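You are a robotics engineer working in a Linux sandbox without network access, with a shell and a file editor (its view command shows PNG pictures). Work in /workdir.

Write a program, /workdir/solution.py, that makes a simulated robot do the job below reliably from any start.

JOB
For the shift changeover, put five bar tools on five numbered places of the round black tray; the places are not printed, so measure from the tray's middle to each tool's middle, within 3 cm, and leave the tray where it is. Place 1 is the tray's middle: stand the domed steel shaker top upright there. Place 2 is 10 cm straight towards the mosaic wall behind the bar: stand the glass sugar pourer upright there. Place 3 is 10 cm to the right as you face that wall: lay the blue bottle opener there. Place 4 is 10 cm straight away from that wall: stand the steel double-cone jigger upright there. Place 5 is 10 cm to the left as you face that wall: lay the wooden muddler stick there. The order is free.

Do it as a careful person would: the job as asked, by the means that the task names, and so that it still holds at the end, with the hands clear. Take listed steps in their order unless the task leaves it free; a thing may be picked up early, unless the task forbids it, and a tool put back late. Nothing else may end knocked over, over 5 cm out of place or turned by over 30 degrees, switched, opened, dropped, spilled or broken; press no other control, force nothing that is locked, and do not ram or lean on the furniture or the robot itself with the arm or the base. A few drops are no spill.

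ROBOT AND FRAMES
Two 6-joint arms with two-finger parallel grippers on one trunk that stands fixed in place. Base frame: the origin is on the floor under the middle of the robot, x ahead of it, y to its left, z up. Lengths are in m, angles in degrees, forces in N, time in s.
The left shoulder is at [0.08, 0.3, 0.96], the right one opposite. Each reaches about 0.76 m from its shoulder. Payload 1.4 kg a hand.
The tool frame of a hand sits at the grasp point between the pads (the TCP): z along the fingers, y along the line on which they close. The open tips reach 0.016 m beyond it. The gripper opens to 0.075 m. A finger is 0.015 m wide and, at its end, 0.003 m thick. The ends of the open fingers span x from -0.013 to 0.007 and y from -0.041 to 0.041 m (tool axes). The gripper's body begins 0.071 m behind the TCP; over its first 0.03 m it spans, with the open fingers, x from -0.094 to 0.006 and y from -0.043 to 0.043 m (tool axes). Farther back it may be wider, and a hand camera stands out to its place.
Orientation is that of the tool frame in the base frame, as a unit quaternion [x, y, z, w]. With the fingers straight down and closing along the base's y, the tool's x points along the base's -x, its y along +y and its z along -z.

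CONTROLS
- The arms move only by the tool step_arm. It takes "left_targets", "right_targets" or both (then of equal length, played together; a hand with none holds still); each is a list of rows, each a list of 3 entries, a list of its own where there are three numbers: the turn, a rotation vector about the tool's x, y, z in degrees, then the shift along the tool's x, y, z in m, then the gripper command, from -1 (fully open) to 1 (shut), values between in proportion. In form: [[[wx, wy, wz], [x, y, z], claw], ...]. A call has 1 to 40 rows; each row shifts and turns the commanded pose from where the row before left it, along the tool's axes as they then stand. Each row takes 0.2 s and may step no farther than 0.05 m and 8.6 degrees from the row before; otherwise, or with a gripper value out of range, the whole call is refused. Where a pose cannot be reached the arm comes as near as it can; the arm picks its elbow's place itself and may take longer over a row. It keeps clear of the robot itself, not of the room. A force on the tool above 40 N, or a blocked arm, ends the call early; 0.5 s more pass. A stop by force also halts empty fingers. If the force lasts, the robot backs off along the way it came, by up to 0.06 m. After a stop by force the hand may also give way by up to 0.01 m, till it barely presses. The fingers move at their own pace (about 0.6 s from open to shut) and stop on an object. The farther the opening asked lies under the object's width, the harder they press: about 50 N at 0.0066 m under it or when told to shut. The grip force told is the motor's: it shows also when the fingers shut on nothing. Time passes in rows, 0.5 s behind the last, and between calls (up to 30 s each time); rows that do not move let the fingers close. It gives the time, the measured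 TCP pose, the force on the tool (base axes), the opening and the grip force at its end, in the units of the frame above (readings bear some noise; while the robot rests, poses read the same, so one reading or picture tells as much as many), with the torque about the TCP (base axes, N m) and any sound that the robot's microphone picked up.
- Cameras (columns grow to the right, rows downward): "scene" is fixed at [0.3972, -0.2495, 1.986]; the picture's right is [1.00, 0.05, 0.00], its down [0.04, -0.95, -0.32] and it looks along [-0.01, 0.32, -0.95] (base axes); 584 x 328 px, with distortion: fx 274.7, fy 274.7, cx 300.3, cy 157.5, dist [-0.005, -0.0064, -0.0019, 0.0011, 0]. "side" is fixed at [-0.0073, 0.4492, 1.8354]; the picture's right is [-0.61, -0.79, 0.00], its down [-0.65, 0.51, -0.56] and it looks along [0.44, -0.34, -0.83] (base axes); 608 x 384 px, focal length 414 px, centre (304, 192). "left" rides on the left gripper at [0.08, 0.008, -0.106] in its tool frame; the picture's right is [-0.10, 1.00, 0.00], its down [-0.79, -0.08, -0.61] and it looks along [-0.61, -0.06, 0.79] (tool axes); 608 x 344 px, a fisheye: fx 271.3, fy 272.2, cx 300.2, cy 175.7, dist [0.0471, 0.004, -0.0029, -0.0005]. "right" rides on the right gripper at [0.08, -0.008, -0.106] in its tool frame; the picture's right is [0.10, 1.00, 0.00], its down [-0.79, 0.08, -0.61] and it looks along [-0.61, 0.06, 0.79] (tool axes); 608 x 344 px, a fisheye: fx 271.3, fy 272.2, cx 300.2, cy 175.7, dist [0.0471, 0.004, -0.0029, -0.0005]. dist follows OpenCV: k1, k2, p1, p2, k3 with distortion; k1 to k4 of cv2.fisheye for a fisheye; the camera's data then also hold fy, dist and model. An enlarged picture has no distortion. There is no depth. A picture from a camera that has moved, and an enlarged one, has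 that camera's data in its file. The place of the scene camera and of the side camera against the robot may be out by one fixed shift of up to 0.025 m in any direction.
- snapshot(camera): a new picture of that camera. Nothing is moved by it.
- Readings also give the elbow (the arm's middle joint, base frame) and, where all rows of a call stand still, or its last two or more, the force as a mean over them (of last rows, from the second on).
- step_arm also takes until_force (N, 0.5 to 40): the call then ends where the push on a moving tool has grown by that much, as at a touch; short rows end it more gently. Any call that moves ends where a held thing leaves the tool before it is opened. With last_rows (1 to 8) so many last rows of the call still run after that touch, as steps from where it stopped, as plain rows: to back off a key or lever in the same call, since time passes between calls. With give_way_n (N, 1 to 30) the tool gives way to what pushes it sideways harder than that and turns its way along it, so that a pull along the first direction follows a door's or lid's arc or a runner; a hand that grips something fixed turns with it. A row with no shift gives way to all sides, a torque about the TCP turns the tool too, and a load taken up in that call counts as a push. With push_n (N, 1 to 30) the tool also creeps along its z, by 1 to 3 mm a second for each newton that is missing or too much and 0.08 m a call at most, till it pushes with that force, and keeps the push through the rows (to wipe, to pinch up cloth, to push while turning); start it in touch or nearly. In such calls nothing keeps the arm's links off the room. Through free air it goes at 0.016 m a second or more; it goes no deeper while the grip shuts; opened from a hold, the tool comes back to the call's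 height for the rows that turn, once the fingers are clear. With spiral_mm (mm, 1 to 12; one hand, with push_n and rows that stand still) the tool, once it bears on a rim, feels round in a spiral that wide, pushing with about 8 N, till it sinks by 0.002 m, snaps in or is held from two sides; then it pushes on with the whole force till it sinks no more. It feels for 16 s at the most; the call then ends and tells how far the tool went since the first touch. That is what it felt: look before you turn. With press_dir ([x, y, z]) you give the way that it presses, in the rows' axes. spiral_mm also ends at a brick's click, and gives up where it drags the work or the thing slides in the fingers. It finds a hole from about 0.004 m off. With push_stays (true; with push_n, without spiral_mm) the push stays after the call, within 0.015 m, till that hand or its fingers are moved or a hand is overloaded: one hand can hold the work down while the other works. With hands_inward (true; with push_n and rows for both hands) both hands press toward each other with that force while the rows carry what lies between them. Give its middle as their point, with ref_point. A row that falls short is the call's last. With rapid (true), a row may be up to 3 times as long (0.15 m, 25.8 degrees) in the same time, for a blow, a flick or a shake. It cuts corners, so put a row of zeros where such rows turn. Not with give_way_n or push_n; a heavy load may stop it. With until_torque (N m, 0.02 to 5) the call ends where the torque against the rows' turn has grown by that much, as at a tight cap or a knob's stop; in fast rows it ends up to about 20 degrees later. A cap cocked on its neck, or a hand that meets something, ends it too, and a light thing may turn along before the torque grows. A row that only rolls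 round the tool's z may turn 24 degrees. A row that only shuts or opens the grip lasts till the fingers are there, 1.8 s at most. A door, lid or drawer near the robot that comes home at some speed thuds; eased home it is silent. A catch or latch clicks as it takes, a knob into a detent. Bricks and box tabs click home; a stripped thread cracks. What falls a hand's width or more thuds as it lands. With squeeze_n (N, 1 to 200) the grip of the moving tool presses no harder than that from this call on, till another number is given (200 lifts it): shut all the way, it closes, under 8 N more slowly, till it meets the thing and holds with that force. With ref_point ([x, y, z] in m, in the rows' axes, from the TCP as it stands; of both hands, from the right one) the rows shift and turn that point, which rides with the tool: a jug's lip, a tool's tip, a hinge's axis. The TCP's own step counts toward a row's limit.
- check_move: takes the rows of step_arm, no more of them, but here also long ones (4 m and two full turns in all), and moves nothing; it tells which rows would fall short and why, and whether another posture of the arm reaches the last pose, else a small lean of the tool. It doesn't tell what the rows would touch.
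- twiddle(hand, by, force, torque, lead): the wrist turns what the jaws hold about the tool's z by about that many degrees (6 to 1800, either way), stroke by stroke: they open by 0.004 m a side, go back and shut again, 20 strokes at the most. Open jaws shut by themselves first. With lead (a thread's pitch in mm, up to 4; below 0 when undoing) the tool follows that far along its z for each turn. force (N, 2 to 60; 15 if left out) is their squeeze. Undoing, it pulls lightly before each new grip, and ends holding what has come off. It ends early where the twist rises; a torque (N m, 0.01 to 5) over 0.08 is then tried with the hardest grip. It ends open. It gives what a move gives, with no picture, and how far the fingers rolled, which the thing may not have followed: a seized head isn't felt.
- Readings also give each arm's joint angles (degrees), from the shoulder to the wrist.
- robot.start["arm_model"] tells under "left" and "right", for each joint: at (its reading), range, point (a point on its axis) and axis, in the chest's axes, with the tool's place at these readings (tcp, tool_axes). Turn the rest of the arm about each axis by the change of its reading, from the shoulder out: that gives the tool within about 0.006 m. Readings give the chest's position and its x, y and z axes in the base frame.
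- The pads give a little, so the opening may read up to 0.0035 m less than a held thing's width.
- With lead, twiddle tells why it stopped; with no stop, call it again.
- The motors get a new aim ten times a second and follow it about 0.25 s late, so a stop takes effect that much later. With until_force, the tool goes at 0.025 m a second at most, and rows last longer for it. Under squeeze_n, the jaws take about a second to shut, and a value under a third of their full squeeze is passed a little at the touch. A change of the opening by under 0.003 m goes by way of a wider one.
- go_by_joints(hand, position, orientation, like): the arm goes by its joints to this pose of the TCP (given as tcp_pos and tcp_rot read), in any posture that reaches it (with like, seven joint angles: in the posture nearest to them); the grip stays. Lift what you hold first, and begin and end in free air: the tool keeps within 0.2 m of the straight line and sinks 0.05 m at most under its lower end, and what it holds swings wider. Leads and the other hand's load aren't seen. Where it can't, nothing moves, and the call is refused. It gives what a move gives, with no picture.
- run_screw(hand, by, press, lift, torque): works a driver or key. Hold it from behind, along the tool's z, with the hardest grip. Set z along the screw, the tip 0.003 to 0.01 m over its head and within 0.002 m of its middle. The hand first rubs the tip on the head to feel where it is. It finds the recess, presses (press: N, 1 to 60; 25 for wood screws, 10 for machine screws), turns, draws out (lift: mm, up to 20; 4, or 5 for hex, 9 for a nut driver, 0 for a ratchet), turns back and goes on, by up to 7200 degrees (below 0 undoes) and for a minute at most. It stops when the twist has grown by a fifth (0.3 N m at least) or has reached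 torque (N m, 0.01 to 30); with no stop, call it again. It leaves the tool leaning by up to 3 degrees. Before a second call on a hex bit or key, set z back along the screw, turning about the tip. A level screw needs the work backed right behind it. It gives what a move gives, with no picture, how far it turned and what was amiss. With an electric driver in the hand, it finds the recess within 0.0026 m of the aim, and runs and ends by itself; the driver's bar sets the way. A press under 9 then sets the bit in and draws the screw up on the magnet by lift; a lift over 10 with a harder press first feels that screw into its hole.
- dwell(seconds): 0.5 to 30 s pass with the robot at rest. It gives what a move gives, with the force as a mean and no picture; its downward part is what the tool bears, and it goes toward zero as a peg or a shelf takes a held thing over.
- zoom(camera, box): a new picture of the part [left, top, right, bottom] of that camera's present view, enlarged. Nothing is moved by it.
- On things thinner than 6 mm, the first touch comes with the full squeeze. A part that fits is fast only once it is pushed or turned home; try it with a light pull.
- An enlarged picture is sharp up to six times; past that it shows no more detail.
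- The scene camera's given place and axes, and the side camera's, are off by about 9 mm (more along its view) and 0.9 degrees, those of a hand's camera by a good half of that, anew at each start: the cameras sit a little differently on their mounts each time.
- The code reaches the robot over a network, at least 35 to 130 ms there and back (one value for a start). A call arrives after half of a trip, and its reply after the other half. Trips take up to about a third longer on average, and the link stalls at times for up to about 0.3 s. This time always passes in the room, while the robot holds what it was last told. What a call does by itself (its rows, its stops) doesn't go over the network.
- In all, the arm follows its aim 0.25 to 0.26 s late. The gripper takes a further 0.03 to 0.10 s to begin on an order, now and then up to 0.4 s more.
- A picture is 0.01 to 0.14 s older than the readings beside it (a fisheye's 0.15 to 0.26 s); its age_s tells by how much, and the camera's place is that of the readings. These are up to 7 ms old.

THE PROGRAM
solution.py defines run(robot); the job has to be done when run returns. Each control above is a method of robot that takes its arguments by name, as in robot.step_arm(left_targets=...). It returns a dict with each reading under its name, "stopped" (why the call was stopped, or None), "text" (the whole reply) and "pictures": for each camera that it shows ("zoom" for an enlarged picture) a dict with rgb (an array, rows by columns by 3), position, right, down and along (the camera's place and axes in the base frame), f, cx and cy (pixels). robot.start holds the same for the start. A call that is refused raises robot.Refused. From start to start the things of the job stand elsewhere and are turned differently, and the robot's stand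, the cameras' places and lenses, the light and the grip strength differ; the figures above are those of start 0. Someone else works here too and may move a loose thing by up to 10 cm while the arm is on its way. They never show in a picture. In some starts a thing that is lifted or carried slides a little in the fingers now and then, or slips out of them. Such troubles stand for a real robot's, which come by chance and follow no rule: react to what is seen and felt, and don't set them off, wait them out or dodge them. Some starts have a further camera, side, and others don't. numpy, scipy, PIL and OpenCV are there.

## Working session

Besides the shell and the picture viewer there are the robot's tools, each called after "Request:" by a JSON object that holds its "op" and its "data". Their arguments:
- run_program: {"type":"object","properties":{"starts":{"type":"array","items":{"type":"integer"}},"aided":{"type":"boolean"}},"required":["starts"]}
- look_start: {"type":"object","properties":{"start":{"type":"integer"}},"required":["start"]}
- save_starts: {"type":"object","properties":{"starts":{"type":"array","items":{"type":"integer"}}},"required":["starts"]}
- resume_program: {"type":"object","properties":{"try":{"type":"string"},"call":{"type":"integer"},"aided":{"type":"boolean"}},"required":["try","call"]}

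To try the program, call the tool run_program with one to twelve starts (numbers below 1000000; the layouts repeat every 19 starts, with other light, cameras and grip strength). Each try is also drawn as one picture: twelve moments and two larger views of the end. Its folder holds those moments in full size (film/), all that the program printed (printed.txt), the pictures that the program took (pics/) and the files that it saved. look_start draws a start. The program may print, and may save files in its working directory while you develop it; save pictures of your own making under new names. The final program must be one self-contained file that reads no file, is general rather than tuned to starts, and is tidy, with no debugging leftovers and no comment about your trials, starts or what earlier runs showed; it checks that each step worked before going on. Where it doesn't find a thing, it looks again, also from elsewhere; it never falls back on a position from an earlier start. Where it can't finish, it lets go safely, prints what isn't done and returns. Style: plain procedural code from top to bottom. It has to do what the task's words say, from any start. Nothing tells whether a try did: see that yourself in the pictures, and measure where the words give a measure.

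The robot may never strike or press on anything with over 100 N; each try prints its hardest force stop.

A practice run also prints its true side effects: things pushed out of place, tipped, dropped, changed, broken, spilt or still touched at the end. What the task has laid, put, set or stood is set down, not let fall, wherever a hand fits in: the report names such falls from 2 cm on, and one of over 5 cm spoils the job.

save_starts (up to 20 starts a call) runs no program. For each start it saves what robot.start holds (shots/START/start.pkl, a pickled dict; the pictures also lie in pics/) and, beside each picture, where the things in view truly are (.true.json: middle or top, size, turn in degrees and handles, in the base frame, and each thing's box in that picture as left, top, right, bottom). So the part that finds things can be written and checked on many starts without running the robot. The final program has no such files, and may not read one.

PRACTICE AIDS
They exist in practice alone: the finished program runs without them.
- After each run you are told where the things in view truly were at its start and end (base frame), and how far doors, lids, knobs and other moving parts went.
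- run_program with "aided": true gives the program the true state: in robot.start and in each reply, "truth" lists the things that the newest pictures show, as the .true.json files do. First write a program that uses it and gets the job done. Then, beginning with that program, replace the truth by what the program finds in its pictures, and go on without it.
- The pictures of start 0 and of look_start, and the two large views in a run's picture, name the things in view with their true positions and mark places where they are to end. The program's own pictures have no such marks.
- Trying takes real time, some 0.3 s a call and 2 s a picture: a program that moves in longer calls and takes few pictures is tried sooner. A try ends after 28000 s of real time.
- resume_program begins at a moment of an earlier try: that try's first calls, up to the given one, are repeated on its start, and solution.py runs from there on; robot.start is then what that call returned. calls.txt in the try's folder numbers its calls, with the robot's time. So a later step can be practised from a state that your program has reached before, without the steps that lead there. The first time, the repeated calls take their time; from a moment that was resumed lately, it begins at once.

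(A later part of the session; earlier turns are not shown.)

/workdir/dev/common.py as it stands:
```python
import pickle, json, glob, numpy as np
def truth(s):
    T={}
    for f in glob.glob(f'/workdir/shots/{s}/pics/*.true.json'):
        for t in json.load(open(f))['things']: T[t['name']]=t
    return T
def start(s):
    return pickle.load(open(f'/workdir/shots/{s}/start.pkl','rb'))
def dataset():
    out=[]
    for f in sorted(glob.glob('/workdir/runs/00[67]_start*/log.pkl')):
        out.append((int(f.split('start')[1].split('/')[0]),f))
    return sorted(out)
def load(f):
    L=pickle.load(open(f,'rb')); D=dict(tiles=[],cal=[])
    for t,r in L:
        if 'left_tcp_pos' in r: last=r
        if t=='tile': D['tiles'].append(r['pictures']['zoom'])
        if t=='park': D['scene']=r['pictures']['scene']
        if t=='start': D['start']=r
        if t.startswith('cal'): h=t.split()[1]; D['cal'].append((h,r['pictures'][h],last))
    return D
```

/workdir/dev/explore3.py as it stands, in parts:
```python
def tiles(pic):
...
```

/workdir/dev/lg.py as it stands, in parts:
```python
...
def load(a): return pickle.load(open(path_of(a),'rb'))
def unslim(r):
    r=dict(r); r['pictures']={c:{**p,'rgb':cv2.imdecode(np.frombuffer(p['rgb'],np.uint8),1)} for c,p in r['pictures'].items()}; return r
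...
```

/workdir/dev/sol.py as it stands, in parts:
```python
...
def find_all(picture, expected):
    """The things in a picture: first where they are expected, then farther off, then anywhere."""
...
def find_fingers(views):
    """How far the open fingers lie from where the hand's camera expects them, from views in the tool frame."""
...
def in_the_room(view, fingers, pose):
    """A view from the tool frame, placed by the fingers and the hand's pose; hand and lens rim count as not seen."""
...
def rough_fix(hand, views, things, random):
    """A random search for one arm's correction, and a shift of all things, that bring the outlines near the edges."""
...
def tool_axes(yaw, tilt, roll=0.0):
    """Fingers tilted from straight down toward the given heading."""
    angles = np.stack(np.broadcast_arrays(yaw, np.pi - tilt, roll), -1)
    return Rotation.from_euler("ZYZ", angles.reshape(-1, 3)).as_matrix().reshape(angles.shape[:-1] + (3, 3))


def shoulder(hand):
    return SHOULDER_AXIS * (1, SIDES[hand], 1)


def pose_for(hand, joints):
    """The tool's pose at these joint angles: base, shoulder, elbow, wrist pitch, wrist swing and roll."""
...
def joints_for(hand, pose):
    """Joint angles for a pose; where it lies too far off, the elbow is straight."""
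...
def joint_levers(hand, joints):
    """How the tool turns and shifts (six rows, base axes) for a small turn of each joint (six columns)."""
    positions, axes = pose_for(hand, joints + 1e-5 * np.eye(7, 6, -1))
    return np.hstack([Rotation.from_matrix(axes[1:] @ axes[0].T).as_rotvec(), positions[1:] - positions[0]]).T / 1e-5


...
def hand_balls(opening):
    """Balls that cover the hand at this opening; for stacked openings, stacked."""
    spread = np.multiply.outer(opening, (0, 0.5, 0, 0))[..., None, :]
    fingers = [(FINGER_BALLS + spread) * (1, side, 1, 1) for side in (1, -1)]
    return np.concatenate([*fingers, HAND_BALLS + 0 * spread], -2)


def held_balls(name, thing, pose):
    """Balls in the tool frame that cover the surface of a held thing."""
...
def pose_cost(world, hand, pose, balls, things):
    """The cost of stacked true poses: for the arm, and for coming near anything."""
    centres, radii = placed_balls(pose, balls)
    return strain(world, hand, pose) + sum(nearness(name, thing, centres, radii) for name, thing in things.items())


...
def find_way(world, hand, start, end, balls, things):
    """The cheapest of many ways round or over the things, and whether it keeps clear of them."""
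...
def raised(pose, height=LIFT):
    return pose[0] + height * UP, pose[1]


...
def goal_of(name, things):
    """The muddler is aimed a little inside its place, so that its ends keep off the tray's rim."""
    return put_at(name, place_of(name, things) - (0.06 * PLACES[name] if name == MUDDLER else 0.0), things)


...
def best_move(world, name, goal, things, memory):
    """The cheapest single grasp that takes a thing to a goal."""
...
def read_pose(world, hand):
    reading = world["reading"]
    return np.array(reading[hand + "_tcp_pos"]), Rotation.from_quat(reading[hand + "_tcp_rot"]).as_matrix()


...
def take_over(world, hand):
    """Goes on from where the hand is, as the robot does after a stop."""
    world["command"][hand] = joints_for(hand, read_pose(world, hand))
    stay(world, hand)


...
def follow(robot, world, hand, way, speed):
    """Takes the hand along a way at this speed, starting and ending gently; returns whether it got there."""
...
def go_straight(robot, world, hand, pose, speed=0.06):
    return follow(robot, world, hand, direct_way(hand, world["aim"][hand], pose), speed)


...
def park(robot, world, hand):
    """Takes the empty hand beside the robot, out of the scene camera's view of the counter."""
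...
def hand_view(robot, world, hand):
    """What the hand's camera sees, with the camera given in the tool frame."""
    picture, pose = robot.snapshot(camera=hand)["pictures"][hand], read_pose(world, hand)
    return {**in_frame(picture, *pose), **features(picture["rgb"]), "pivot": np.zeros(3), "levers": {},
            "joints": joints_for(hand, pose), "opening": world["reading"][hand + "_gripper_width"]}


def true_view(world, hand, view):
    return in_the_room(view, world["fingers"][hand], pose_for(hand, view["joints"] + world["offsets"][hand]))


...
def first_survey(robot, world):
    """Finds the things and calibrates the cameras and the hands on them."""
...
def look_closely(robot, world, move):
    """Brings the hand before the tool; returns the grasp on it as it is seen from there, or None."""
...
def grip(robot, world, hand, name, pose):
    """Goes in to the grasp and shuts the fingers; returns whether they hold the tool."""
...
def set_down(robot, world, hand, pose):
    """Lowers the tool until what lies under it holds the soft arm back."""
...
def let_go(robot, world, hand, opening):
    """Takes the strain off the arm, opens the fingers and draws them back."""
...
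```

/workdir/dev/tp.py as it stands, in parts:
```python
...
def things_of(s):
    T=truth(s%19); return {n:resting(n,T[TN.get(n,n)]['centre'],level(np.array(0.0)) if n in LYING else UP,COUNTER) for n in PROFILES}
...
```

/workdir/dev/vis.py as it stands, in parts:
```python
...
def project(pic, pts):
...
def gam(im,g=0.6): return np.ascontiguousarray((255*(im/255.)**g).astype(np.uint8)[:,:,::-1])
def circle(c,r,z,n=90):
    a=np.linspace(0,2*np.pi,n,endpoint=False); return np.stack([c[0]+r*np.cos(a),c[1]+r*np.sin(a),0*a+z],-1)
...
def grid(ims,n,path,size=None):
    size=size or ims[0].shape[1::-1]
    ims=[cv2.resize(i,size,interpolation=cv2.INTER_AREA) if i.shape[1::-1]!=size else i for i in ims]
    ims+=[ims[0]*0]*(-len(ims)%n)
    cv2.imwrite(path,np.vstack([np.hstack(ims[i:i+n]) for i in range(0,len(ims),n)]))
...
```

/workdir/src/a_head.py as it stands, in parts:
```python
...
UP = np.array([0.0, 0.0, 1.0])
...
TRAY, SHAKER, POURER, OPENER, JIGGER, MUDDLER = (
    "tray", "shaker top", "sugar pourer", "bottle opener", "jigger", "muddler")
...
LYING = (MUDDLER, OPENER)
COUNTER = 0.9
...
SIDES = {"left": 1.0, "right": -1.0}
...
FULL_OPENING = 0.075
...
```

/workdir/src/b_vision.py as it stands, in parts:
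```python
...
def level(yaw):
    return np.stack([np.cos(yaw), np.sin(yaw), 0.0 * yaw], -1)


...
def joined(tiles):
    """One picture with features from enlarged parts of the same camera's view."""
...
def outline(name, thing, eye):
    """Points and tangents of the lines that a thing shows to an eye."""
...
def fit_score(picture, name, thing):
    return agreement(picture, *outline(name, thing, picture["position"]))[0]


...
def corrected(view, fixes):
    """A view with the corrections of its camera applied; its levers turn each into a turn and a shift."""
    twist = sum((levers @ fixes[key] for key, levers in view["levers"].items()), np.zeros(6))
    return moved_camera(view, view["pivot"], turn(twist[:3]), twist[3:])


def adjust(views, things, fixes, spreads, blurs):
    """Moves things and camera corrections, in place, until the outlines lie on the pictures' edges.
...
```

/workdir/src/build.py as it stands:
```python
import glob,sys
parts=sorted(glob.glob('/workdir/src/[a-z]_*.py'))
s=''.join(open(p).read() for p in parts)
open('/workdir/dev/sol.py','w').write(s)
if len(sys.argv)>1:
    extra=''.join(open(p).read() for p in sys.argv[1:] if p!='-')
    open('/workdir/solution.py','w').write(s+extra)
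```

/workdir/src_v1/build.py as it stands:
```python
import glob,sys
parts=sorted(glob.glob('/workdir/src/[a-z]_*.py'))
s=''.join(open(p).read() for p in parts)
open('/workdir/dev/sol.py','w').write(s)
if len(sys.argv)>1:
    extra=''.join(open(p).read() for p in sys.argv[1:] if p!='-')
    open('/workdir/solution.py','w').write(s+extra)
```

View /workdir/v/a.png

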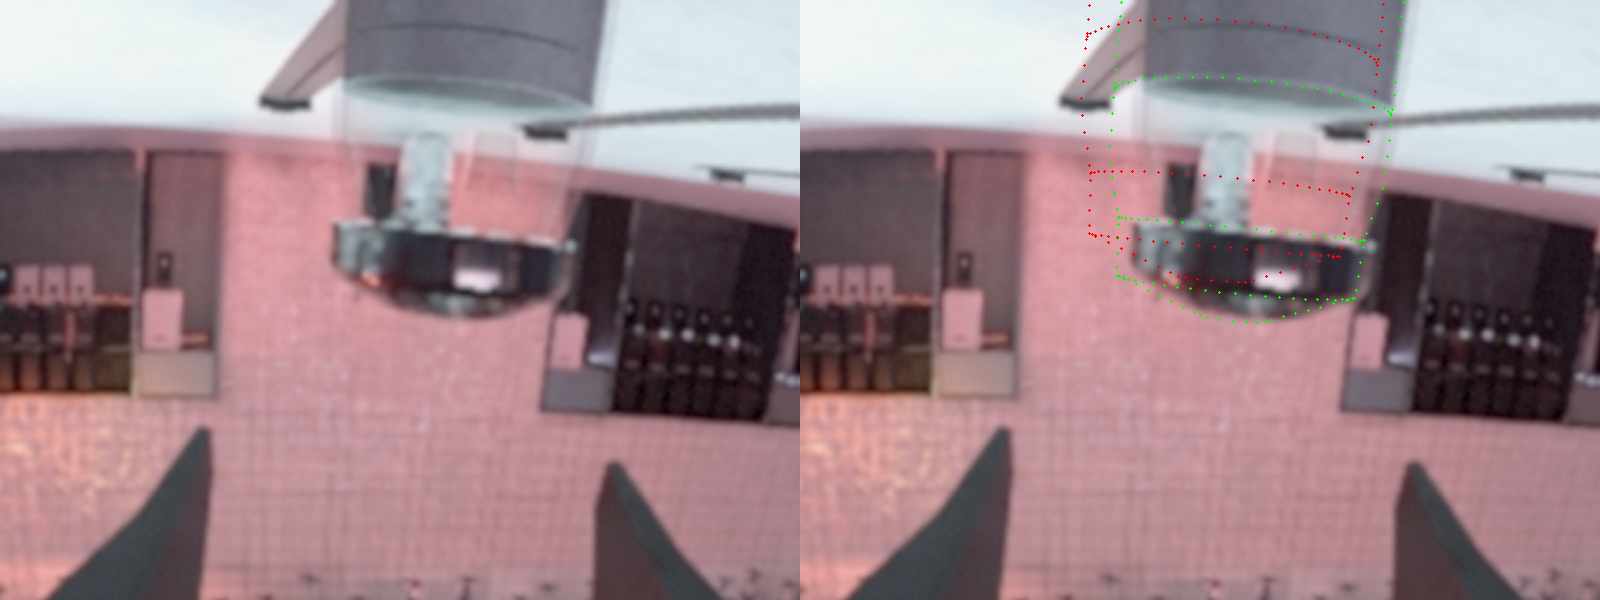

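```bash
cd /workdir/dev; python - <<'E'
from common import *
for s in (0,2,7):
    T=truth(s)
    for n,t in T.items(): print(s,n,{k:v for k,v in t.items() if k not in('name','box')})
    print()
E
```

```text
0 shaker top {'centre': [0.401, -0.261, 0.946], 'size': [0.086, 0.084, 0.093], 'yaw': 151.0, 'tilt': 0, 'foot_top_z': [0.9, 0.993], 'handles': [[0.401, -0.261, 0.977]]}
0 round tray {'centre': [0.527, 0.028, 0.912], 'size': [0.35, 0.35, 0.024], 'yaw': -90.0, 'tilt': 0, 'foot_top_z': [0.9, 0.924]}
0 sugar pourer {'centre': [0.514, -0.212, 0.967], 'size': [0.068, 0.068, 0.135], 'yaw': 91.0, 'tilt': 0, 'foot_top_z': [0.9, 1.035]}
0 bottle opener {'centre': [0.499, -0.364, 0.912], 'size': [0.14, 0.041, 0.023], 'yaw': 0.0, 'tilt': 0, 'foot_top_z': [0.9, 0.923], 'handles': [[0.468, -0.364, 0.911]]}
0 jigger {'centre': [0.499, 0.541, 0.944], 'size': [0.044, 0.042, 0.088], 'yaw': -11.0, 'tilt': 0, 'foot_top_z': [0.9, 0.988]}
0 muddler {'centre': [0.521, 0.391, 0.914], 'size': [0.205, 0.028, 0.028], 'yaw': 0.0, 'tilt': 0, 'foot_top_z': [0.9, 0.928], 'handles': [[0.48, 0.391, 0.912]]}

2 shaker top {'centre': [0.507, -0.153, 0.946], 'size': [0.086, 0.084, 0.093], 'yaw': 44.0, 'tilt': 0, 'foot_top_z': [0.9, 0.993], 'handles': [[0.507, -0.153, 0.977]]}
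2 round tray {'centre': [0.476, 0.127, 0.912], 'size': [0.35, 0.35, 0.024], 'yaw': -90.0, 'tilt': 0, 'foot_top_z': [0.9, 0.924]}
2 sugar pourer {'centre': [0.649, -0.229, 0.967], 'size': [0.068, 0.068, 0.135], 'yaw': -172.0, 'tilt': 0, 'foot_top_z': [0.9, 1.035]}
2 bottle opener {'centre': [0.528, -0.409, 0.912], 'size': [0.14, 0.041, 0.023], 'yaw': 0.0, 'tilt': 0, 'foot_top_z': [0.9, 0.923], 'handles': [[0.497, -0.409, 0.911]]}
2 jigger {'centre': [0.622, 0.547, 0.944], 'size': [0.044, 0.042, 0.088], 'yaw': -95.0, 'tilt': 0, 'foot_top_z': [0.9, 0.988]}
2 muddler {'centre': [0.561, 0.379, 0.914], 'size': [0.205, 0.028, 0.028], 'yaw': 0.0, 'tilt': 0, 'foot_top_z': [0.9, 0.928], 'handles': [[0.52, 0.379, 0.912]]}

7 shaker top {'centre': [0.425, -0.195, 0.946], 'size': [0.086, 0.084, 0.093], 'yaw': 168.0, 'tilt': 0, 'foot_top_z': [0.9, 0.993], 'handles': [[0.425, -0.195, 0.977]]}
7 round tray {'centre': [0.61, 0.071, 0.912], 'size': [0.35, 0.35, 0.024], 'yaw': -90.0, 'tilt': 0, 'foot_top_z': [0.9, 0.924]}
7 sugar pourer {'centre': [0.641, -0.188, 0.967], 'size': [0.068, 0.068, 0.135], 'yaw': 122.0, 'tilt': 0, 'foot_top_z': [0.9, 1.035]}
7 bottle opener {'centre': [0.476, -0.412, 0.912], 'size': [0.14, 0.041, 0.023], 'yaw': 0.0, 'tilt': 0, 'foot_top_z': [0.9, 0.923], 'handles': [[0.445, -0.412, 0.911]]}
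7 jigger {'centre': [0.482, 0.442, 0.944], 'size': [0.044, 0.042, 0.088], 'yaw': 74.0, 'tilt': 0, 'foot_top_z': [0.9, 0.988]}
7 muddler {'centre': [0.526, 0.384, 0.914], 'size': [0.205, 0.028, 0.028], 'yaw': 0.0, 'tilt': 0, 'foot_top_z': [0.9, 0.928], 'handles': [[0.485, 0.384, 0.912]]}
```

Request:
{"op": "run_program", "data": {"starts": [2,5], "aided": true}}

```text
start 2: the program ran to its end; ended at 300 s after 152 calls; force stops 0; side effects: none; picture: runs/010_start2/film.png
truly, at the start (base frame, m): shaker top middle [0.507, -0.153, 0.946], turned 44.0 degrees; round tray middle [0.476, 0.127, 0.912], turned -90.0 degrees; sugar pourer middle [0.649, -0.229, 0.967], turned -172.0 degrees; bottle opener middle [0.528, -0.409, 0.912], turned 0.0 degrees; jigger middle [0.622, 0.547, 0.944], turned -95.0 degrees; muddler middle [0.561, 0.379, 0.914], turned 0.0 degrees
truly, at the end (base frame, m): shaker top middle [0.507, -0.153, 0.946], turned 44.0 degrees; round tray middle [0.476, 0.127, 0.912], turned -90.0 degrees; sugar pourer middle [0.649, -0.229, 0.967], turned -172.0 degrees; bottle opener middle [0.464, 0.026, 0.916], turned -1.0 degrees; jigger middle [0.622, 0.547, 0.944], turned -95.0 degrees; muddler middle [0.487, 0.219, 0.918], turned -1.0 degrees
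Not done: the jigger is not on its place.
Not done: the shaker top is not on its place.
Not done: the sugar pourer is not on its place.

start 5: the program ran to its end; ended at 451 s after 236 calls; force stops 0; side effects: none; picture: runs/010_start5/film.png
truly, at the start (base frame, m): shaker top middle [0.476, -0.11, 0.946], turned -84.0 degrees; round tray middle [0.542, 0.144, 0.912], turned -90.0 degrees; sugar pourer middle [0.622, -0.251, 0.967], turned 143.0 degrees; bottle opener middle [0.513, -0.373, 0.912], turned 0.0 degrees; jigger middle [0.582, 0.558, 0.944], turned 58.0 degrees; muddler middle [0.592, 0.391, 0.914], turned 0.0 degrees
truly, at the end (base frame, m): shaker top middle [0.476, -0.11, 0.946], turned -84.0 degrees; round tray middle [0.542, 0.144, 0.912], turned -90.0 degrees; sugar pourer middle [0.619, -0.264, 0.967], turned 143.0 degrees; bottle opener middle [0.513, -0.373, 0.912], turned 0.0 degrees; jigger middle [0.582, 0.558, 0.944], turned 58.0 degrees; muddler middle [0.541, 0.238, 0.918], turned 1.0 degrees
Not done: the sugar pourer is not on its place.
Not done: the jigger is not on its place.
Not done: the shaker top is not on its place.
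Not done: the bottle opener is not on its place.
```

```bash
cd /workdir/dev; python lg.py 010_start2 | cut -c1-200; echo; python lg.py 010_start5 | cut -c1-200
```

```text
29 CAL 0.74 [ 0.1  2.1 -2.   3.6  0.8 -1.2] [ 1.  -1.2 -0.6 -2.2 -0.1 -1.9] tray [477 128] mudd [555 383] bott [541 -407] suga [660 -227] shak [514 -153] jigg [614 553]
29 MOVE bottle opener right tilt 33 cost 1.2 [515 -409 920] [451 28 924] 1s
31 LOOK bottle opener 0.64 shift [13 10 -4] yaw -0
52   find muddler 0.66 [555 383 914]
52   find bottle opener 0.40 [456 24 916]
52 SURVEY tray [477 128] mudd [556 383] suga [659 -227] shak [515 -152] jigg [613 553] bott [467 27] 4s
52 MOVE muddler left tilt 33 cost 0.5 [556 383 920] [477 222 924] 1s
54 LOOK muddler 0.76 shift [1 0 -5] yaw 1
75   find muddler 0.58 [477 219 918]
75   find bottle opener 0.43 [456 29 916]
75 SURVEY tray [477 128] mudd [477 220] suga [660 -227] shak [515 -152] jigg [613 553] bott [467 27] 4s
75 MOVE shaker top right tilt 48 cost 0.5 [515 -152 973] [477 128 978] 0s
77 LOOK shaker top 0.37 shift [1 4 4] yaw 0
77 look_closely FAILED
86   find muddler 0.59 [476 219 918]
86   find bottle opener 0.43 [458 29 916]
86 SURVEY tray [477 128] mudd [477 220] suga [660 -227] shak [515 -152] jigg [613 553] bott [467 27] 4s
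86 MOVE shaker top right tilt 48 cost 0.5 [515 -152 973] [477 128 978] 1s
88 LOOK shaker top 0.36 shift [0 4 4] yaw 0
88 look_closely FAILED
97   find muddler 0.58 [476 219 918]
97   find bottle opener 0.43 [456 29 916]
97 SURVEY tray [477 128] mudd [477 220] suga [660 -227] shak [515 -152] jigg [613 553] bott [467 27] 4s
97 MOVE shaker top right tilt 48 cost 0.5 [515 -152 973] [477 128 978] 1s
99 LOOK shaker top 0.39 shift [0 4 4] yaw 0
99 look_closely FAILED
108   find muddler 0.58 [476 219 918]
108   find bottle opener 0.43 [456 27 916]
108 SURVEY tray [477 128] mudd [477 220] suga [660 -227] shak [515 -152] jigg [613 553] bott [467 27] 6s
108 MOVE shaker top right tilt 48 cost 0.5 [515 -152 973] [477 128 978] 1s
110 LOOK shaker top 0.38 shift [1 4 4] yaw 0
110 look_closely FAILED
119   find muddler 0.67 [487 220 918]
119   find bottle opener 0.43 [456 29 916]
119 SURVEY tray [477 128] mudd [486 220] suga [660 -227] shak [515 -152] jigg [613 553] bott [467 27] 8s
119 MOVE shaker top right tilt 48 cost 0.5 [515 -152 973] [477 128 978] 1s
121 LOOK shaker top 0.37 shift [0 4 4] yaw 0
121 look_closely FAILED
130   find muddler 0.66 [485 220 918]
130   find bottle opener 0.43 [456 29 916]
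130 SURVEY tray [477 128] mudd [486 220] suga [660 -227] shak [515 -152] jigg [613 553] bott [467 27] 5s
130 MOVE shaker top right tilt 48 cost 0.5 [515 -152 973] [477 128 978] 1s
132 LOOK shaker top 0.38 shift [1 4 4] yaw 0
132 look_closely FAILED
141   find muddler 0.66 [485 220 918]
141   find bottle opener 0.43 [456 29 916]
141 SURVEY tray [477 128] mudd [486 220] suga [660 -227] shak [515 -152] jigg [613 553] bott [467 28] 6s
141 MOVE shaker top right tilt 48 cost 0.5 [515 -152 973] [477 128 978] 1s
143 LOOK shaker top 0.37 shift [0 3 4] yaw 0
143 look_closely FAILED
152   find muddler 0.66 [485 220 918]
152   find bottle opener 0.44 [457 28 916]
152 SURVEY tray [477 128] mudd [486 220] suga [660 -227] shak [515 -152] jigg [613 553] bott [467 28] 6s

30 CAL 0.78 [-0.2  0.7 -0.8  2.9 -0.6  1.9] [ 0.7  1.9 -1.9  5.3 -2.9 -0.9] tray [535 141] mudd [587 388] bott [497 -375] suga [615 -259] shak [466 -113] jigg [580 556]
30 MOVE muddler left tilt 33 cost 0.5 [587 388 920] [535 235 924] 1s
32 LOOK muddler 0.86 shift [2 0 -2] yaw -1
53   find muddler 0.67 [535 235 918]
53   find bottle opener 0.63 [502 -377 912]
53 SURVEY tray [536 141] mudd [535 235] bott [502 -375] suga [614 -259] shak [467 -113] jigg [579 556] 4s
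53 MOVE sugar pourer right tilt 81 cost 2.1 [614 -259 1019] [636 141 1024] 1s
55 LOOK sugar pourer 0.46 shift [3 2 4] yaw 0
61 step_arm STOP stopped in row 5 (right hand): the arm was blocked; the commanded pose is now the measured one []
61 carry FAILED
62 step_arm STOP stopped in row 8 (right hand): the arm was blocked; the commanded pose is now the measured one []
76   find muddler 0.67 [535 235 918]
76   find bottle opener 0.61 [502 -377 912]
76 SURVEY tray [536 141] mudd [535 235] bott [502 -375] suga [614 -260] shak [467 -113] jigg [579 556] 4s
76 MOVE sugar pourer right tilt 81 cost 2.1 [614 -260 1019] [636 141 1024] 1s
78 LOOK sugar pourer 0.49 shift [-2 0 4] yaw 0
84 step_arm STOP stopped in row 5 (right hand): the arm was blocked; the commanded pose is now the measured one []
84 carry FAILED
85 step_arm STOP stopped in row 8 (right hand): the arm was blocked; the commanded pose is now the measured one []
99   find muddler 0.67 [535 235 918]
99   find bottle opener 0.61 [502 -377 912]
99 SURVEY tray [536 141] mudd [535 235] bott [503 -375] suga [614 -261] shak [467 -113] jigg [580 556] 4s
99 MOVE sugar pourer right tilt 81 cost 2.1 [614 -261 1019] [636 141 1024] 1s
101 LOOK sugar pourer 0.47 shift [1 1 3] yaw 0
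107 step_arm STOP stopped in row 5 (right hand): the arm was blocked; the commanded pose is now the measured one []
107 carry FAILED
108 step_arm STOP stopped in row 9 (right hand): the arm was blocked; the commanded pose is now the measured one []
122   find muddler 0.67 [535 235 918]
122   find bottle opener 0.60 [503 -377 912]
122 SURVEY tray [536 141] mudd [535 235] bott [502 -375] suga [615 -263] shak [467 -113] jigg [580 556] 7s
122 MOVE sugar pourer right tilt 81 cost 2.1 [615 -263 1019] [636 141 1024] 1s
124 LOOK sugar pourer 0.47 shift [-2 0 3] yaw 0
131 step_arm STOP stopped in row 5 (right hand): the arm was blocked; the commanded pose is now the measured one []
131 carry FAILED
132 step_arm STOP stopped in row 8 (right hand): the arm was blocked; the commanded pose is now the measured one []
146   find muddler 0.67 [535 235 918]
146   find bottle opener 0.61 [502 -377 912]
146 SURVEY tray [536 141] mudd [535 235] bott [502 -375] suga [615 -266] shak [467 -113] jigg [580 556] 5s
146 MOVE sugar pourer right tilt 81 cost 2.1 [615 -266 1019] [636 141 1024] 1s
148 LOOK sugar pourer 0.47 shift [-2 0 3] yaw 0
154 step_arm STOP stopped in row 5 (right hand): the arm was blocked; the commanded pose is now the measured one []
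154 carry FAILED
155 step_arm STOP stopped in row 8 (right hand): the arm was blocked; the commanded pose is now the measured one []
169   find muddler 0.67 [535 235 918]
169   find bottle opener 0.61 [502 -377 912]
169 SURVEY tray [536 141] mudd [535 235] bott [503 -375] suga [615 -267] shak [467 -113] jigg [580 556] 7s
169 MOVE sugar pourer right tilt 81 cost 2.1 [615 -267 1019] [636 141 1024] 1s
171 LOOK sugar pourer 0.47 shift [0 0 4] yaw 0
177 step_arm STOP stopped in row 5 (right hand): the held thing left the tool; the commanded pose is now the measured one []
177 carry FAILED
190   find muddler 0.67 [535 235 918]
190   find bottle opener 0.60 [503 -377 912]
190 SURVEY tray [536 141] mudd [535 235] bott [502 -375] suga [608 -269] shak [467 -113] jigg [579 556] 4s
190 MOVE sugar pourer right tilt 81 cost 2.1 [608 -269 1019] [636 141 1024] 1s
192 LOOK sugar pourer 0.46 shift [0 0 3] yaw 0
198 step_arm STOP stopped in row 5 (right hand): the arm was blocked; the commanded pose is now the measured one []
198 carry FAILED
199 step_arm STOP stopped in row 8 (right hand): the arm was blocked; the commanded pose is now the measured one []
213   find muddler 0.67 [535 235 918]
213   find bottle opener 0.61 [502 -377 912]
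213 SURVEY tray [536 141] mudd [535 235] bott [502 -375] suga [608 -270] shak [467 -113] jigg [580 556] 5s
213 MOVE sugar pourer right tilt 81 cost 2.1 [608 -270 1019] [636 141 1024] 1s
215 LOOK sugar pourer 0.46 shift [0 0 4] yaw 0
221 step_arm STOP stopped in row 5 (right hand): the arm was blocked; the commanded pose is now the measured one []
221 carry FAILED
222 step_arm STOP stopped in row 9 (right hand): the arm was blocked; the commanded pose is now the measured one []
236   find muddler 0.67 [535 235 918]
236   find bottle opener 0.60 [502 -377 912]
236 SURVEY tray [536 141] mudd [535 235] bott [502 -375] suga [610 -271] shak [467 -113] jigg [580 556] 5s
```

```bash
cd /workdir/dev; python lg.py 010_start5 32 63 | cut -c1-200; cat > cu.py <<'E'
"""close-up views of runs"""
from lg import *
from vis import gam,grid
from tp import things_of
class R:
    def __init__(s,r): s.r=r
    def snapshot(s,camera): return unslim(s.r)
def closeups(run):
    L=load(run); out=[]; n=0
    for e in L:
        if e[0]=='call':
            n+=1
            if 't' in e[3]: last=e[3]
            if e[1]=='snapshot': snap=(e[2]['camera'],e[3],last,n)
        if e[0]=='note' and e[1]=='calibrate': W=dict(offsets=e[2][2],fingers=e[2][4])
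        if e[0]=='note' and e[1]=='find_close_up':
            h=snap[0]; v=true_view(W,h,hand_view(R(snap[1]),{'reading':snap[2]},h))
            out.append(dict(run=run,n=snap[3],hand=h,view=v,name=e[2][0],expected=e[2][1],score=e[2][2][0],seen=e[2][2][1]))
    return out
def overlay(v,things,k=2):
    im=cv2.resize(gam(v['rgb']),None,fx=k,fy=k,interpolation=cv2.INTER_CUBIC)
    for n,t,c in things: 
        for p in project(v,outline(n,t,v['position'])[0]): cv2.circle(im,(int(k*(p[0]+.5)),int(k*(p[1]+.5))),1,c,-1)
    return im
def crop(c,things,k=3,w=180,h=200):
    v=c['view']; u=project(v,c['expected']['middle'])[0]; x=int(np.clip(u-w/2,0,608-w))
    return overlay(v,things,k)[:k*h,k*x:k*(x+w)]
def both(c,t=None): return [crop(c,[]),crop(c,[(c['name'],t or c['seen'],(0,255,0))])]
if __name__=='__main__':
    ims=[]
    for a in sys.argv[1:]:
        run,ns=a.split(':'); C={c['n']:c for c in closeups(run)}
        for n in ns.split(','): ims+=both(C[int(n)])
    grid(ims,4,'../v/a.png')
E
python cu.py 010_start2:31,77 010_start5:55,32
```

```text
32 LOOK muddler 0.86 shift [2 0 -2] yaw -1
33  t93 l aim [566 388 969] err [-3 0 0] rot 0.8 trim [-0.1  0.7 -0.5  0.4 -0.3  0.4] dq [ 0.3 -0.6  0.1  0.7  0.1 -0.4] F [-8 -2 -2] w 52.0 
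34  t95 l aim [579 388 941] err [3 -1 5] rot 1.0 trim [-0.3  0.6 -0.1 -0.7 -0.1  0.4] dq [ 0.1 -0.8 -0.2  0.4  0.2 -0.2] F [0 1 2] w 52.0 
35  t97 l aim [589 387 918] err [0 0 0] rot 0.4 trim [-0.1  0.8  0.2 -0.4 -0.2  0.2] dq [ 0.2 -0.9  0.   0.  -0.   0.1] F [-0 1 2] w 52.0 
36 left claw 1.00 w 0.017 grip 58.8 F [-2 0 2]
37  t100 l aim [589 387 938] err [-1 1 -1] rot 0.2 trim [0. 0. 0. 0. 0. 0.] dq [ 0.   0.   0.7 -0.   0.2 -0.1] F [-4 -1 -3] w 17.0 
38  t103 l aim [535 235 944] err [1 1 -6] rot 1.3 trim [0. 0. 0. 0. 0. 0.] dq [ 0.1  1.5 -0.8  1.  -0.1  0.5] F [7 -0 0] w 17.0 
39  t104 l aim [535 235 944] err [-1 0 -1] rot 0.2 trim [-0.1 -1.3  0.9 -0.7  0.1 -0.5] dq [ 0.1  1.4 -0.4  0.7 -0.1  0.3] F [3 -0 -2] w 17.0 
40  t107 l aim [535 235 912] err [1 0 10] rot 0.4 trim [0. 0. 0. 0. 0. 0.] dq [ 0.1 -0.6 -1.4  1.6 -0.  -0.1] F [3 0 6] w 17.0 
41  t109 l aim [536 235 923] err [0 0 0] rot 0.1 trim [0. 0. 0. 0. 0. 0.] dq [ 0.  -0.1  0.1 -0.1  0.   0. ] F [-1 0 1] w 17.0 
42 left claw -0.23 w 0.0463 grip 0.0 F [-2 0 0]
43  t112 l aim [508 235 987] err [0 0 -10] rot 1.0 trim [0. 0. 0. 0. 0. 0.] dq [ 0.1  0.8  0.7 -0.6 -0.3  0.2] F [0 1 -2] w 46.3 
44  t118 l aim [87 596 1119] err [1 -1 0] rot 0.2 trim [0. 0. 0. 0. 0. 0.] dq [-0.3 -0.3  0.4 -0.2  0.3 -0.2] F [0 -1 -1] w 46.3 
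53   find muddler 0.67 [535 235 918]
53   find bottle opener 0.63 [502 -377 912]
53 SURVEY tray [536 141] mudd [535 235] bott [502 -375] suga [614 -259] shak [467 -113] jigg [579 556] 4s
53 MOVE sugar pourer right tilt 81 cost 2.1 [614 -259 1019] [636 141 1024] 1s
54  t129 r aim [553 -259 1054] err [-3 -1 -3] rot 0.4 trim [0. 0. 0. 0. 0. 0.] dq [-0.1 -0.5  0.9 -0.2 -0.2  0.3] F [-4 -1 -1] w 75.2 
55 LOOK sugar pourer 0.46 shift [3 2 4] yaw 0
56  t131 r aim [569 -257 1050] err [0 -1 4] rot 0.5 trim [ 0.1  0.5 -0.9  0.2  0.2 -0.3] dq [-0.2 -0.7  0.6  0.2 -0.2  0.6] F [-5 -1 -2] w 75.2 
57  t133 r aim [595 -257 1035] err [-1 2 -3] rot 0.4 trim [ 0.2  0.7 -0.6 -0.2  0.2 -0.6] dq [ 0.2 -0.6  0.9  0.2 -0.7  0.6] F [-5 -1 -0] w 75.2 
58  t135 r aim [617 -257 1023] err [1 1 1] rot 0.5 trim [-0.2  0.6 -0.9 -0.2  0.7 -0.6] dq [ 0.3 -0.6  0.6  0.3 -0.3  0.3] F [-5 -0 0] w 75.2 
59 right claw 1.00 w 0.0527 grip 59.1 F [-5 -0 0]
60  t140 r aim [617 -257 1043] err [0 1 -15] rot 1.3 trim [0. 0. 0. 0. 0. 0.] dq [-0.   2.4  1.9  3.7  0.3 -0.1] F [1 0 -7] w 52.7 
61 step_arm STOP stopped in row 5 (right hand): the arm was blocked; the commanded pose is now the measured one []
61  t142 r aim [617 -257 1043] err [-5 0 -16] rot 3.3 trim [0. 0. 0. 0. 0. 0.] dq [0. 0. 0. 0. 0. 0.] F [-0 0 -1] w 52.7 FAILED
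61 carry FAILED
62 step_arm STOP stopped in row 8 (right hand): the arm was blocked; the commanded pose is now the measured one []
62  t144 r aim [617 -257 1043] err [-4 -1 -17] rot 3.1 trim [0. 0. 0. 0. 0. 0.] dq [0. 0. 0. 0. 0. 0.] F [-1 -0 -1] w 52.7 FAILED
63  t146 r aim [617 -257 1011] err [0 0 13] rot 1.1 trim [0. 0. 0. 0. 0. 0.] dq [ 0.1 -1.1 -0.7  0.7 -0.4 -0.1] F [-4 -1 4] w 52.7 
```

View /workdir/v/a.png

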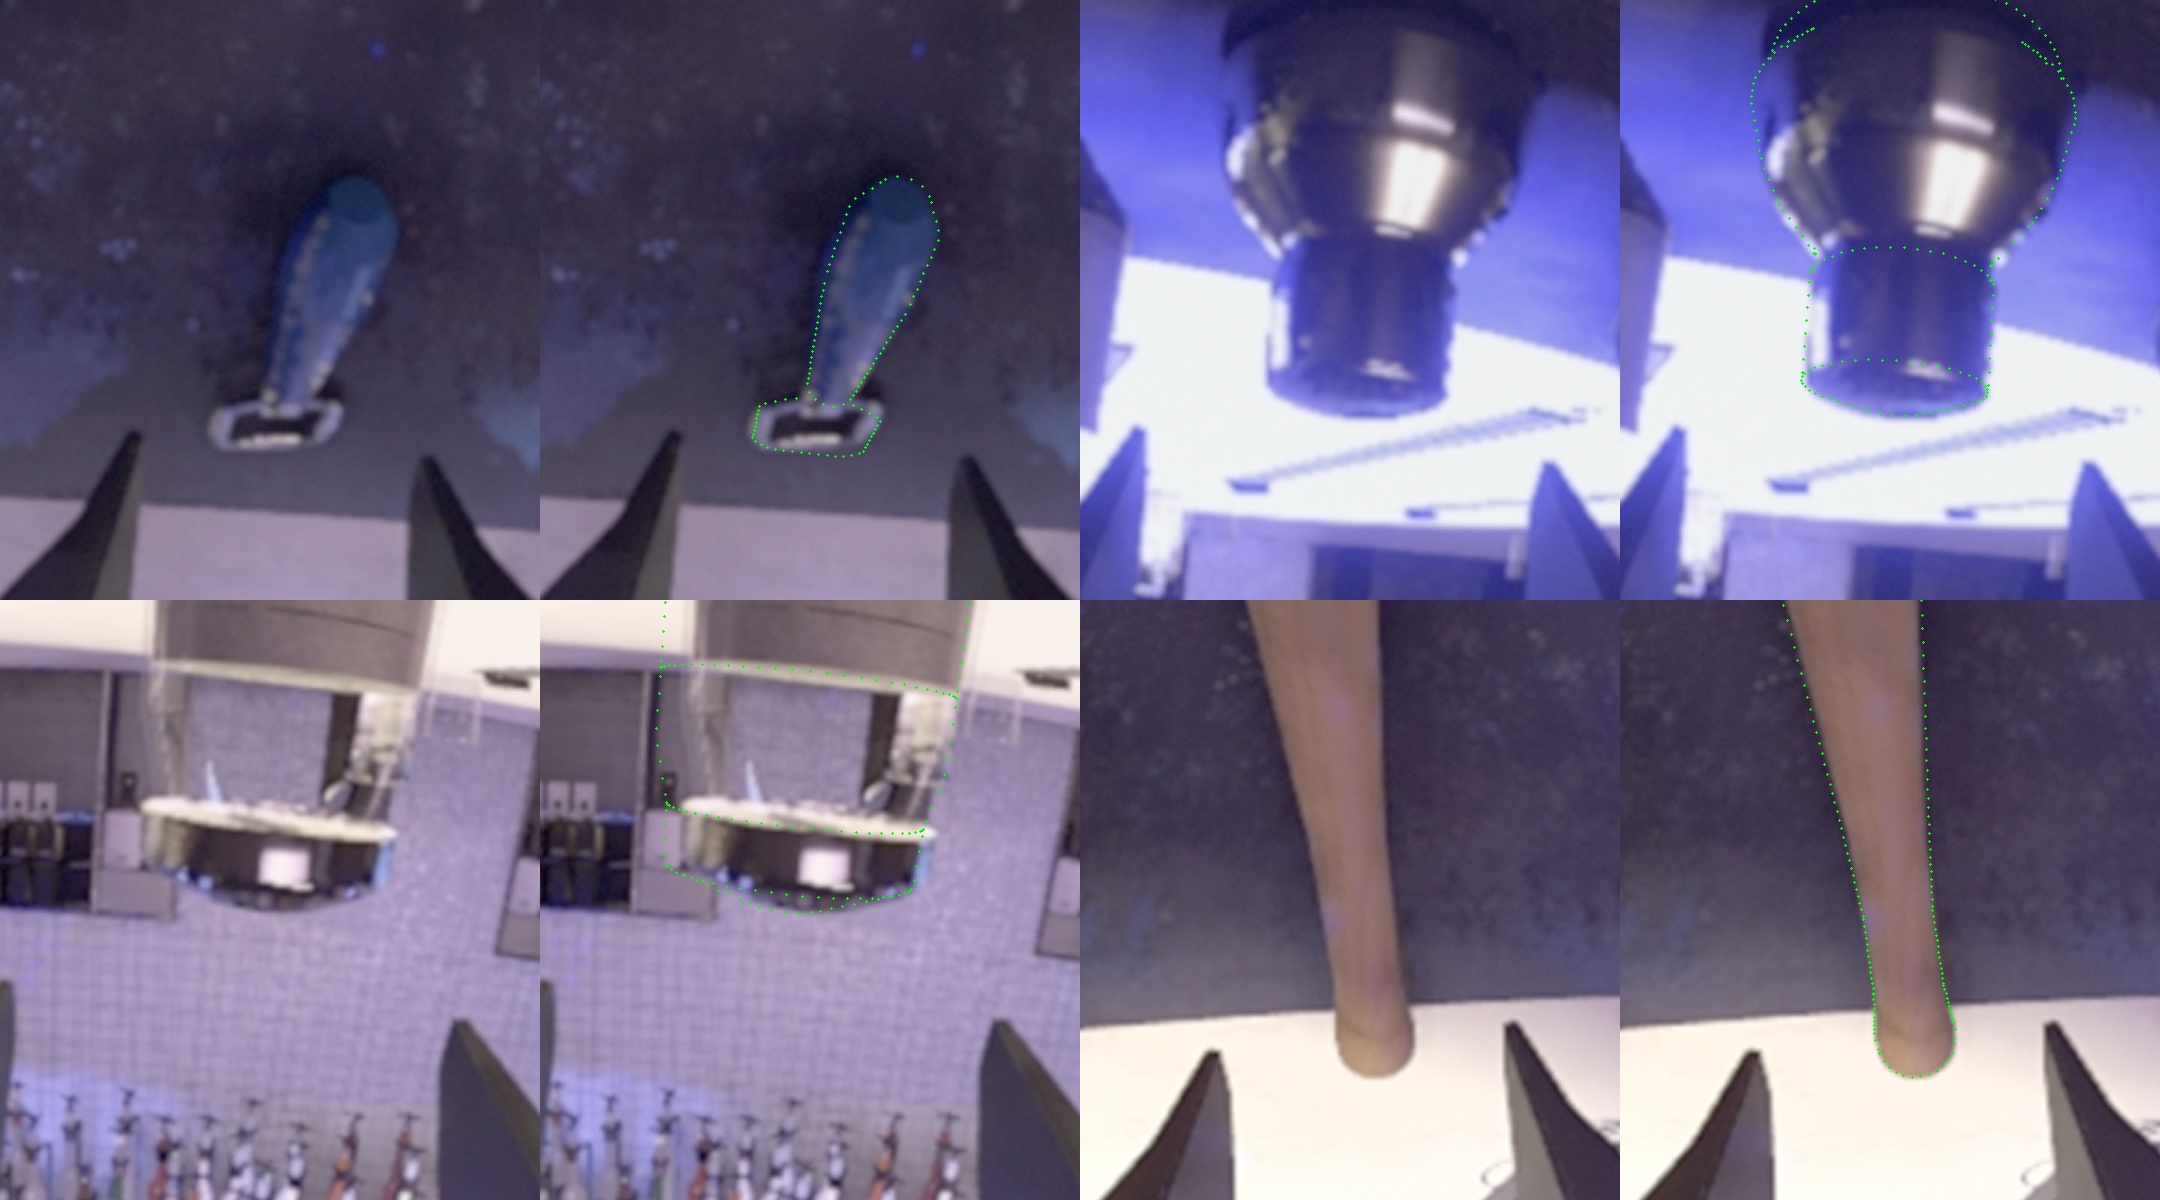

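```bash
cd /workdir/dev; cat > ca.py <<'E'
"""calibration data of runs (new logs) and of the old dataset"""
from cu import *
import common
def caldata(run):
    L=load(run); tiles=[]; HV={h:[] for h in SIDES}
    for e in L:
        if e[0]=='call':
            if 't' in e[3]: last=e[3]
            if e[1]=='zoom': tiles.append(unslim(e[3])['pictures']['zoom'])
            if e[1]=='snapshot': h=e[2]['camera']; HV[h].append(hand_view(R(e[3]),{'reading':last},h))
        if e[0]=='note' and e[1]=='calibrate': break
    sc=joined(tiles); sc.update(pivot=sc['position'],levers={'scene':np.eye(6)}); return sc,HV
class R2:
    def __init__(s,h,p): s.r={'pictures':{h:p}}
    def snapshot(s,camera): return s.r
def olddata(f):
    D=common.load(f); sc=joined(D['tiles']); sc.update(pivot=sc['position'],levers={'scene':np.eye(6)})
    return sc,{h:[hand_view(R2(h,p),{'reading':r},h) for hh,p,r in D['cal'] if hh==h] for h in SIDES}
K=np.repeat([57.3,1000],3)
def per_view(h,views,T):
    fg=find_fingers(views); out=[]
    for v in views:
        w=in_the_room(v,fg,pose_for(h,v['joints'])); w['levers']={h:np.diag(np.repeat([.04,.005],3))}
        best=[]
        for seed in range(2):
            z,sh=rough_fix(h,[w],T,np.random.default_rng(seed)); fx={h:z-np.r_[0,0,0,sh]/.005}
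            adjust([w],dict(T),fx,{h:np.repeat([3,6.],3)},(4,3,2,1.5)); c=corrected(w,fx)
            best.append((np.mean([fit_score(c,n,T[n]) for n in T])+fit_score(c,TRAY,T[TRAY]),w['levers'][h]@fx[h]))
        out.append(max(best,key=lambda e:e[0]))
    return fg,out
if __name__=='__main__':
  for run in sys.argv[1:]:
    sc,HV=caldata(run); T=things_of(int(run.split('start')[1]))
    F=find_all(sc,{}); fx={'scene':np.zeros(6)}
    d=np.mean([F[n]['middle']-T[n]['middle'] for n in T],0); fx['scene'][3:]=-d
    adjust([sc],dict(T),fx,{'scene':np.repeat([.05,.05],3)},(8,6,4,3,2,1.5)); G=dict(T)
    adjust([sc],G,fx,{n:np.array([.01,.01,1e-5,.05]) for n in T},(2,1.5))
    print(run,'scene',fx['scene']*K,[mm((G[n]['middle']-T[n]['middle'])[:2]) for n in T])
    c=[e for e in load(run) if e[0]=='note' and e[1]=='calibrate'][0][2]; print('  est',c[3]['scene']*K)
    for h in SIDES:
        fg,out=per_view(h,HV[h],T); print(h,'fingers',mm(fg))
        for v,(s,t) in zip(HV[h],out): print('  ',f1(np.degrees(v['joints'])),'%.2f'%s,t*K,'est',joint_levers(h,v['joints'])@c[2][h]*K)
E
python ca.py 010_start2 010_start5
```

```text
010_start2 scene [ -0.4  -0.5  -0.9  -9.7  20.  -16.9] ['[0 0]', '[0 0]', '[0 1]', '[0 -2]', '[0 0]', '[0 1]']
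  est [ -0.3  -0.1   0.5  -5.4  20.  -12.3]
left fingers [-4 -1 -4]
   [3 6 69 80 2 17] 1.41 [-0.3  3.9  0.4 -1.   0.3 -3.1] est [-0.   3.6  1.5 -5.9  1.5 -5. ]
   [-24 -0 76 78 0 -0] 1.33 [ 1.6  3.5  0.2 -0.4  8.1 -3.3] est [ 1.6  3.2  1.5 -4.1  3.8 -4.4]
   [-20 -5 78 75 -2 -21] 1.41 [ 1.6  3.8 -0.1 -1.3  4.4 -5.7] est [ 1.3  3.4  1.5 -3.4  3.2 -5.3]
right fingers [-6 2 6]
   [17 5 70 80 -1 -17] 1.14 [ 0.3 -3.9  1.1 -3.4  6.3 15.2] est [ 0.3 -4.   2.7  5.9  6.5 11.9]
   [44 21 50 82 -0 -1] 1.28 [ 2.1 -3.8  1.6 -3.4 13.2  9.3] est [ 2.1 -3.5  2.7  0.9  8.7 13.3]
   [41 8 64 75 2 22] 1.05 [ 1.5 -4.3  1.2 -7.8 14.4 12.6] est [ 1.8 -3.7  2.6  0.4  7.3 13.5]
010_start5 scene [ -0.4   0.2   0.2 -12.3   4.2 -15.9] ['[0 0]', '[0 1]', '[0 1]', '[1 -3]', '[-1 0]', '[1 1]']
  est [ -0.    0.5  -0.2 -11.6  -3.3  -9.8]
left fingers [-3 -2 4]
   [10 5 70 80 1 17] 1.21 [-0.6  2.7 -1.5 -2.6 -1.5 -2.2] est [-0.2  2.8 -2.1 -7.7 -2.6 -2.9]
   [-17 5 70 79 0 0] 1.32 [ 1.3  2.5 -1.6 -1.7  4.3 -4.4] est [ 1.1  2.6 -2.1 -8.4  1.4 -3. ]
   [-13 -4 77 75 -2 -21] 1.33 [ 1.3  2.5 -1.8 -2.7  2.  -5.5] est [ 1.1  2.5 -2.1 -8.6  0.8 -4. ]
right fingers [11 0 -1]
   [14 5 69 80 -2 -17] 1.22 [-4.   4.4  0.8 -0.2 -5.6 -3.9] est [ -4.2   4.5   0.3 -11.6  -8.1  -6. ]
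   [41 22 49 82 -0 -0] 1.28 [ -6.1   2.5   0.6   4.  -11.3  -8.8] est [ -5.8   2.    0.2  -7.5 -12.2  -9.9]
   [39 17 53 78 1 22] 1.27 [ -6.    2.6   0.8   1.1  -8.9 -12.3] est [ -5.6   2.3  -0.   -7.3 -11.1 -12.2]
```

```bash
cd /workdir/dev; cat > exp5.py <<'E'


def run(robot):
    import pickle
    world = {"reading": robot.start, "things": {}, "offsets": dict.fromkeys(SIDES, np.zeros(6)), "fingers": {},
             "command": {}, "aim": {}, "trim": {}, "load": dict.fromkeys(SIDES, 0.0),
             "opening": dict.fromkeys(SIDES, FULL_OPENING), "random": np.random.default_rng(0)}
    for hand in SIDES:
        take_over(world, hand)
        pose = world["aim"][hand]
        go_straight(robot, world, hand, raised(pose, max(0.0, COUNTER + 0.095 - pose[0][2])), 0.12)
        park(robot, world, hand)
    first_survey(robot, world)
    out = []; rnd = np.random.default_rng(1)
    for name in LYING:
        move = best_move(world, name, goal_of(name, world["things"]), world["things"], {})
        hand = move["hand"]; s = SIDES[hand]
        pick = look_closely(robot, world, move)
        if pick is None or not grip(robot, world, hand, name, pick): print('no grip'); continue
        others = {o: t for o, t in world["things"].items() if o != name}
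        balls = np.vstack([hand_balls(0.03), held_balls(name, move["goal"], move["place"])])
        def note():
            r = robot.snapshot(camera=hand)
            t = [t for t in r["truth"] if t["name"] == name] if isinstance(r["truth"], list) else r["truth"]
            out.append((hand, name, joints_for(hand, read_pose(world, hand)), t, world["reading"][hand + "_gripper_width"]))
        note()
        go_straight(robot, world, hand, raised(pick, 0.03))
        poses = []
        while len(poses) < 36:
            b = rnd.uniform(-45, 60); tilt = rnd.uniform(5, 85)
            pose = (shoulder(hand) * (1, 1, 0) + rnd.uniform(0.3, 0.7) * level(np.radians(b * s)) + rnd.uniform(0.95, 1.18) * UP,
                    tool_axes(np.radians(b * s + rnd.uniform(-25, 25)), np.radians(tilt), np.radians(rnd.uniform(-40, 40))))
            if pose_cost(world, hand, (pose[0][None], pose[1][None]), balls, others)[0] < 1.0: poses.append((b, pose))
        for _, pose in sorted(poses, key=lambda e: e[0]):
            way, clear = find_way(world, hand, world["aim"][hand], pose, balls, others)
            if clear:
                if not follow(robot, world, hand, way, 0.17): print('stop', world["reading"]["stopped"])
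                note()
        way, clear = find_way(world, hand, world["aim"][hand], raised(pick), balls, others)
        follow(robot, world, hand, way, 0.15); set_down(robot, world, hand, pick); let_go(robot, world, hand, 0.05); park(robot, world, hand)
    pickle.dump((out, world["offsets"]), open("exp.pkl", "wb"))
E
cd ../src; python build.py ../dev/exp5.py ../dev/wrap.py
```

```text
(no output)
```

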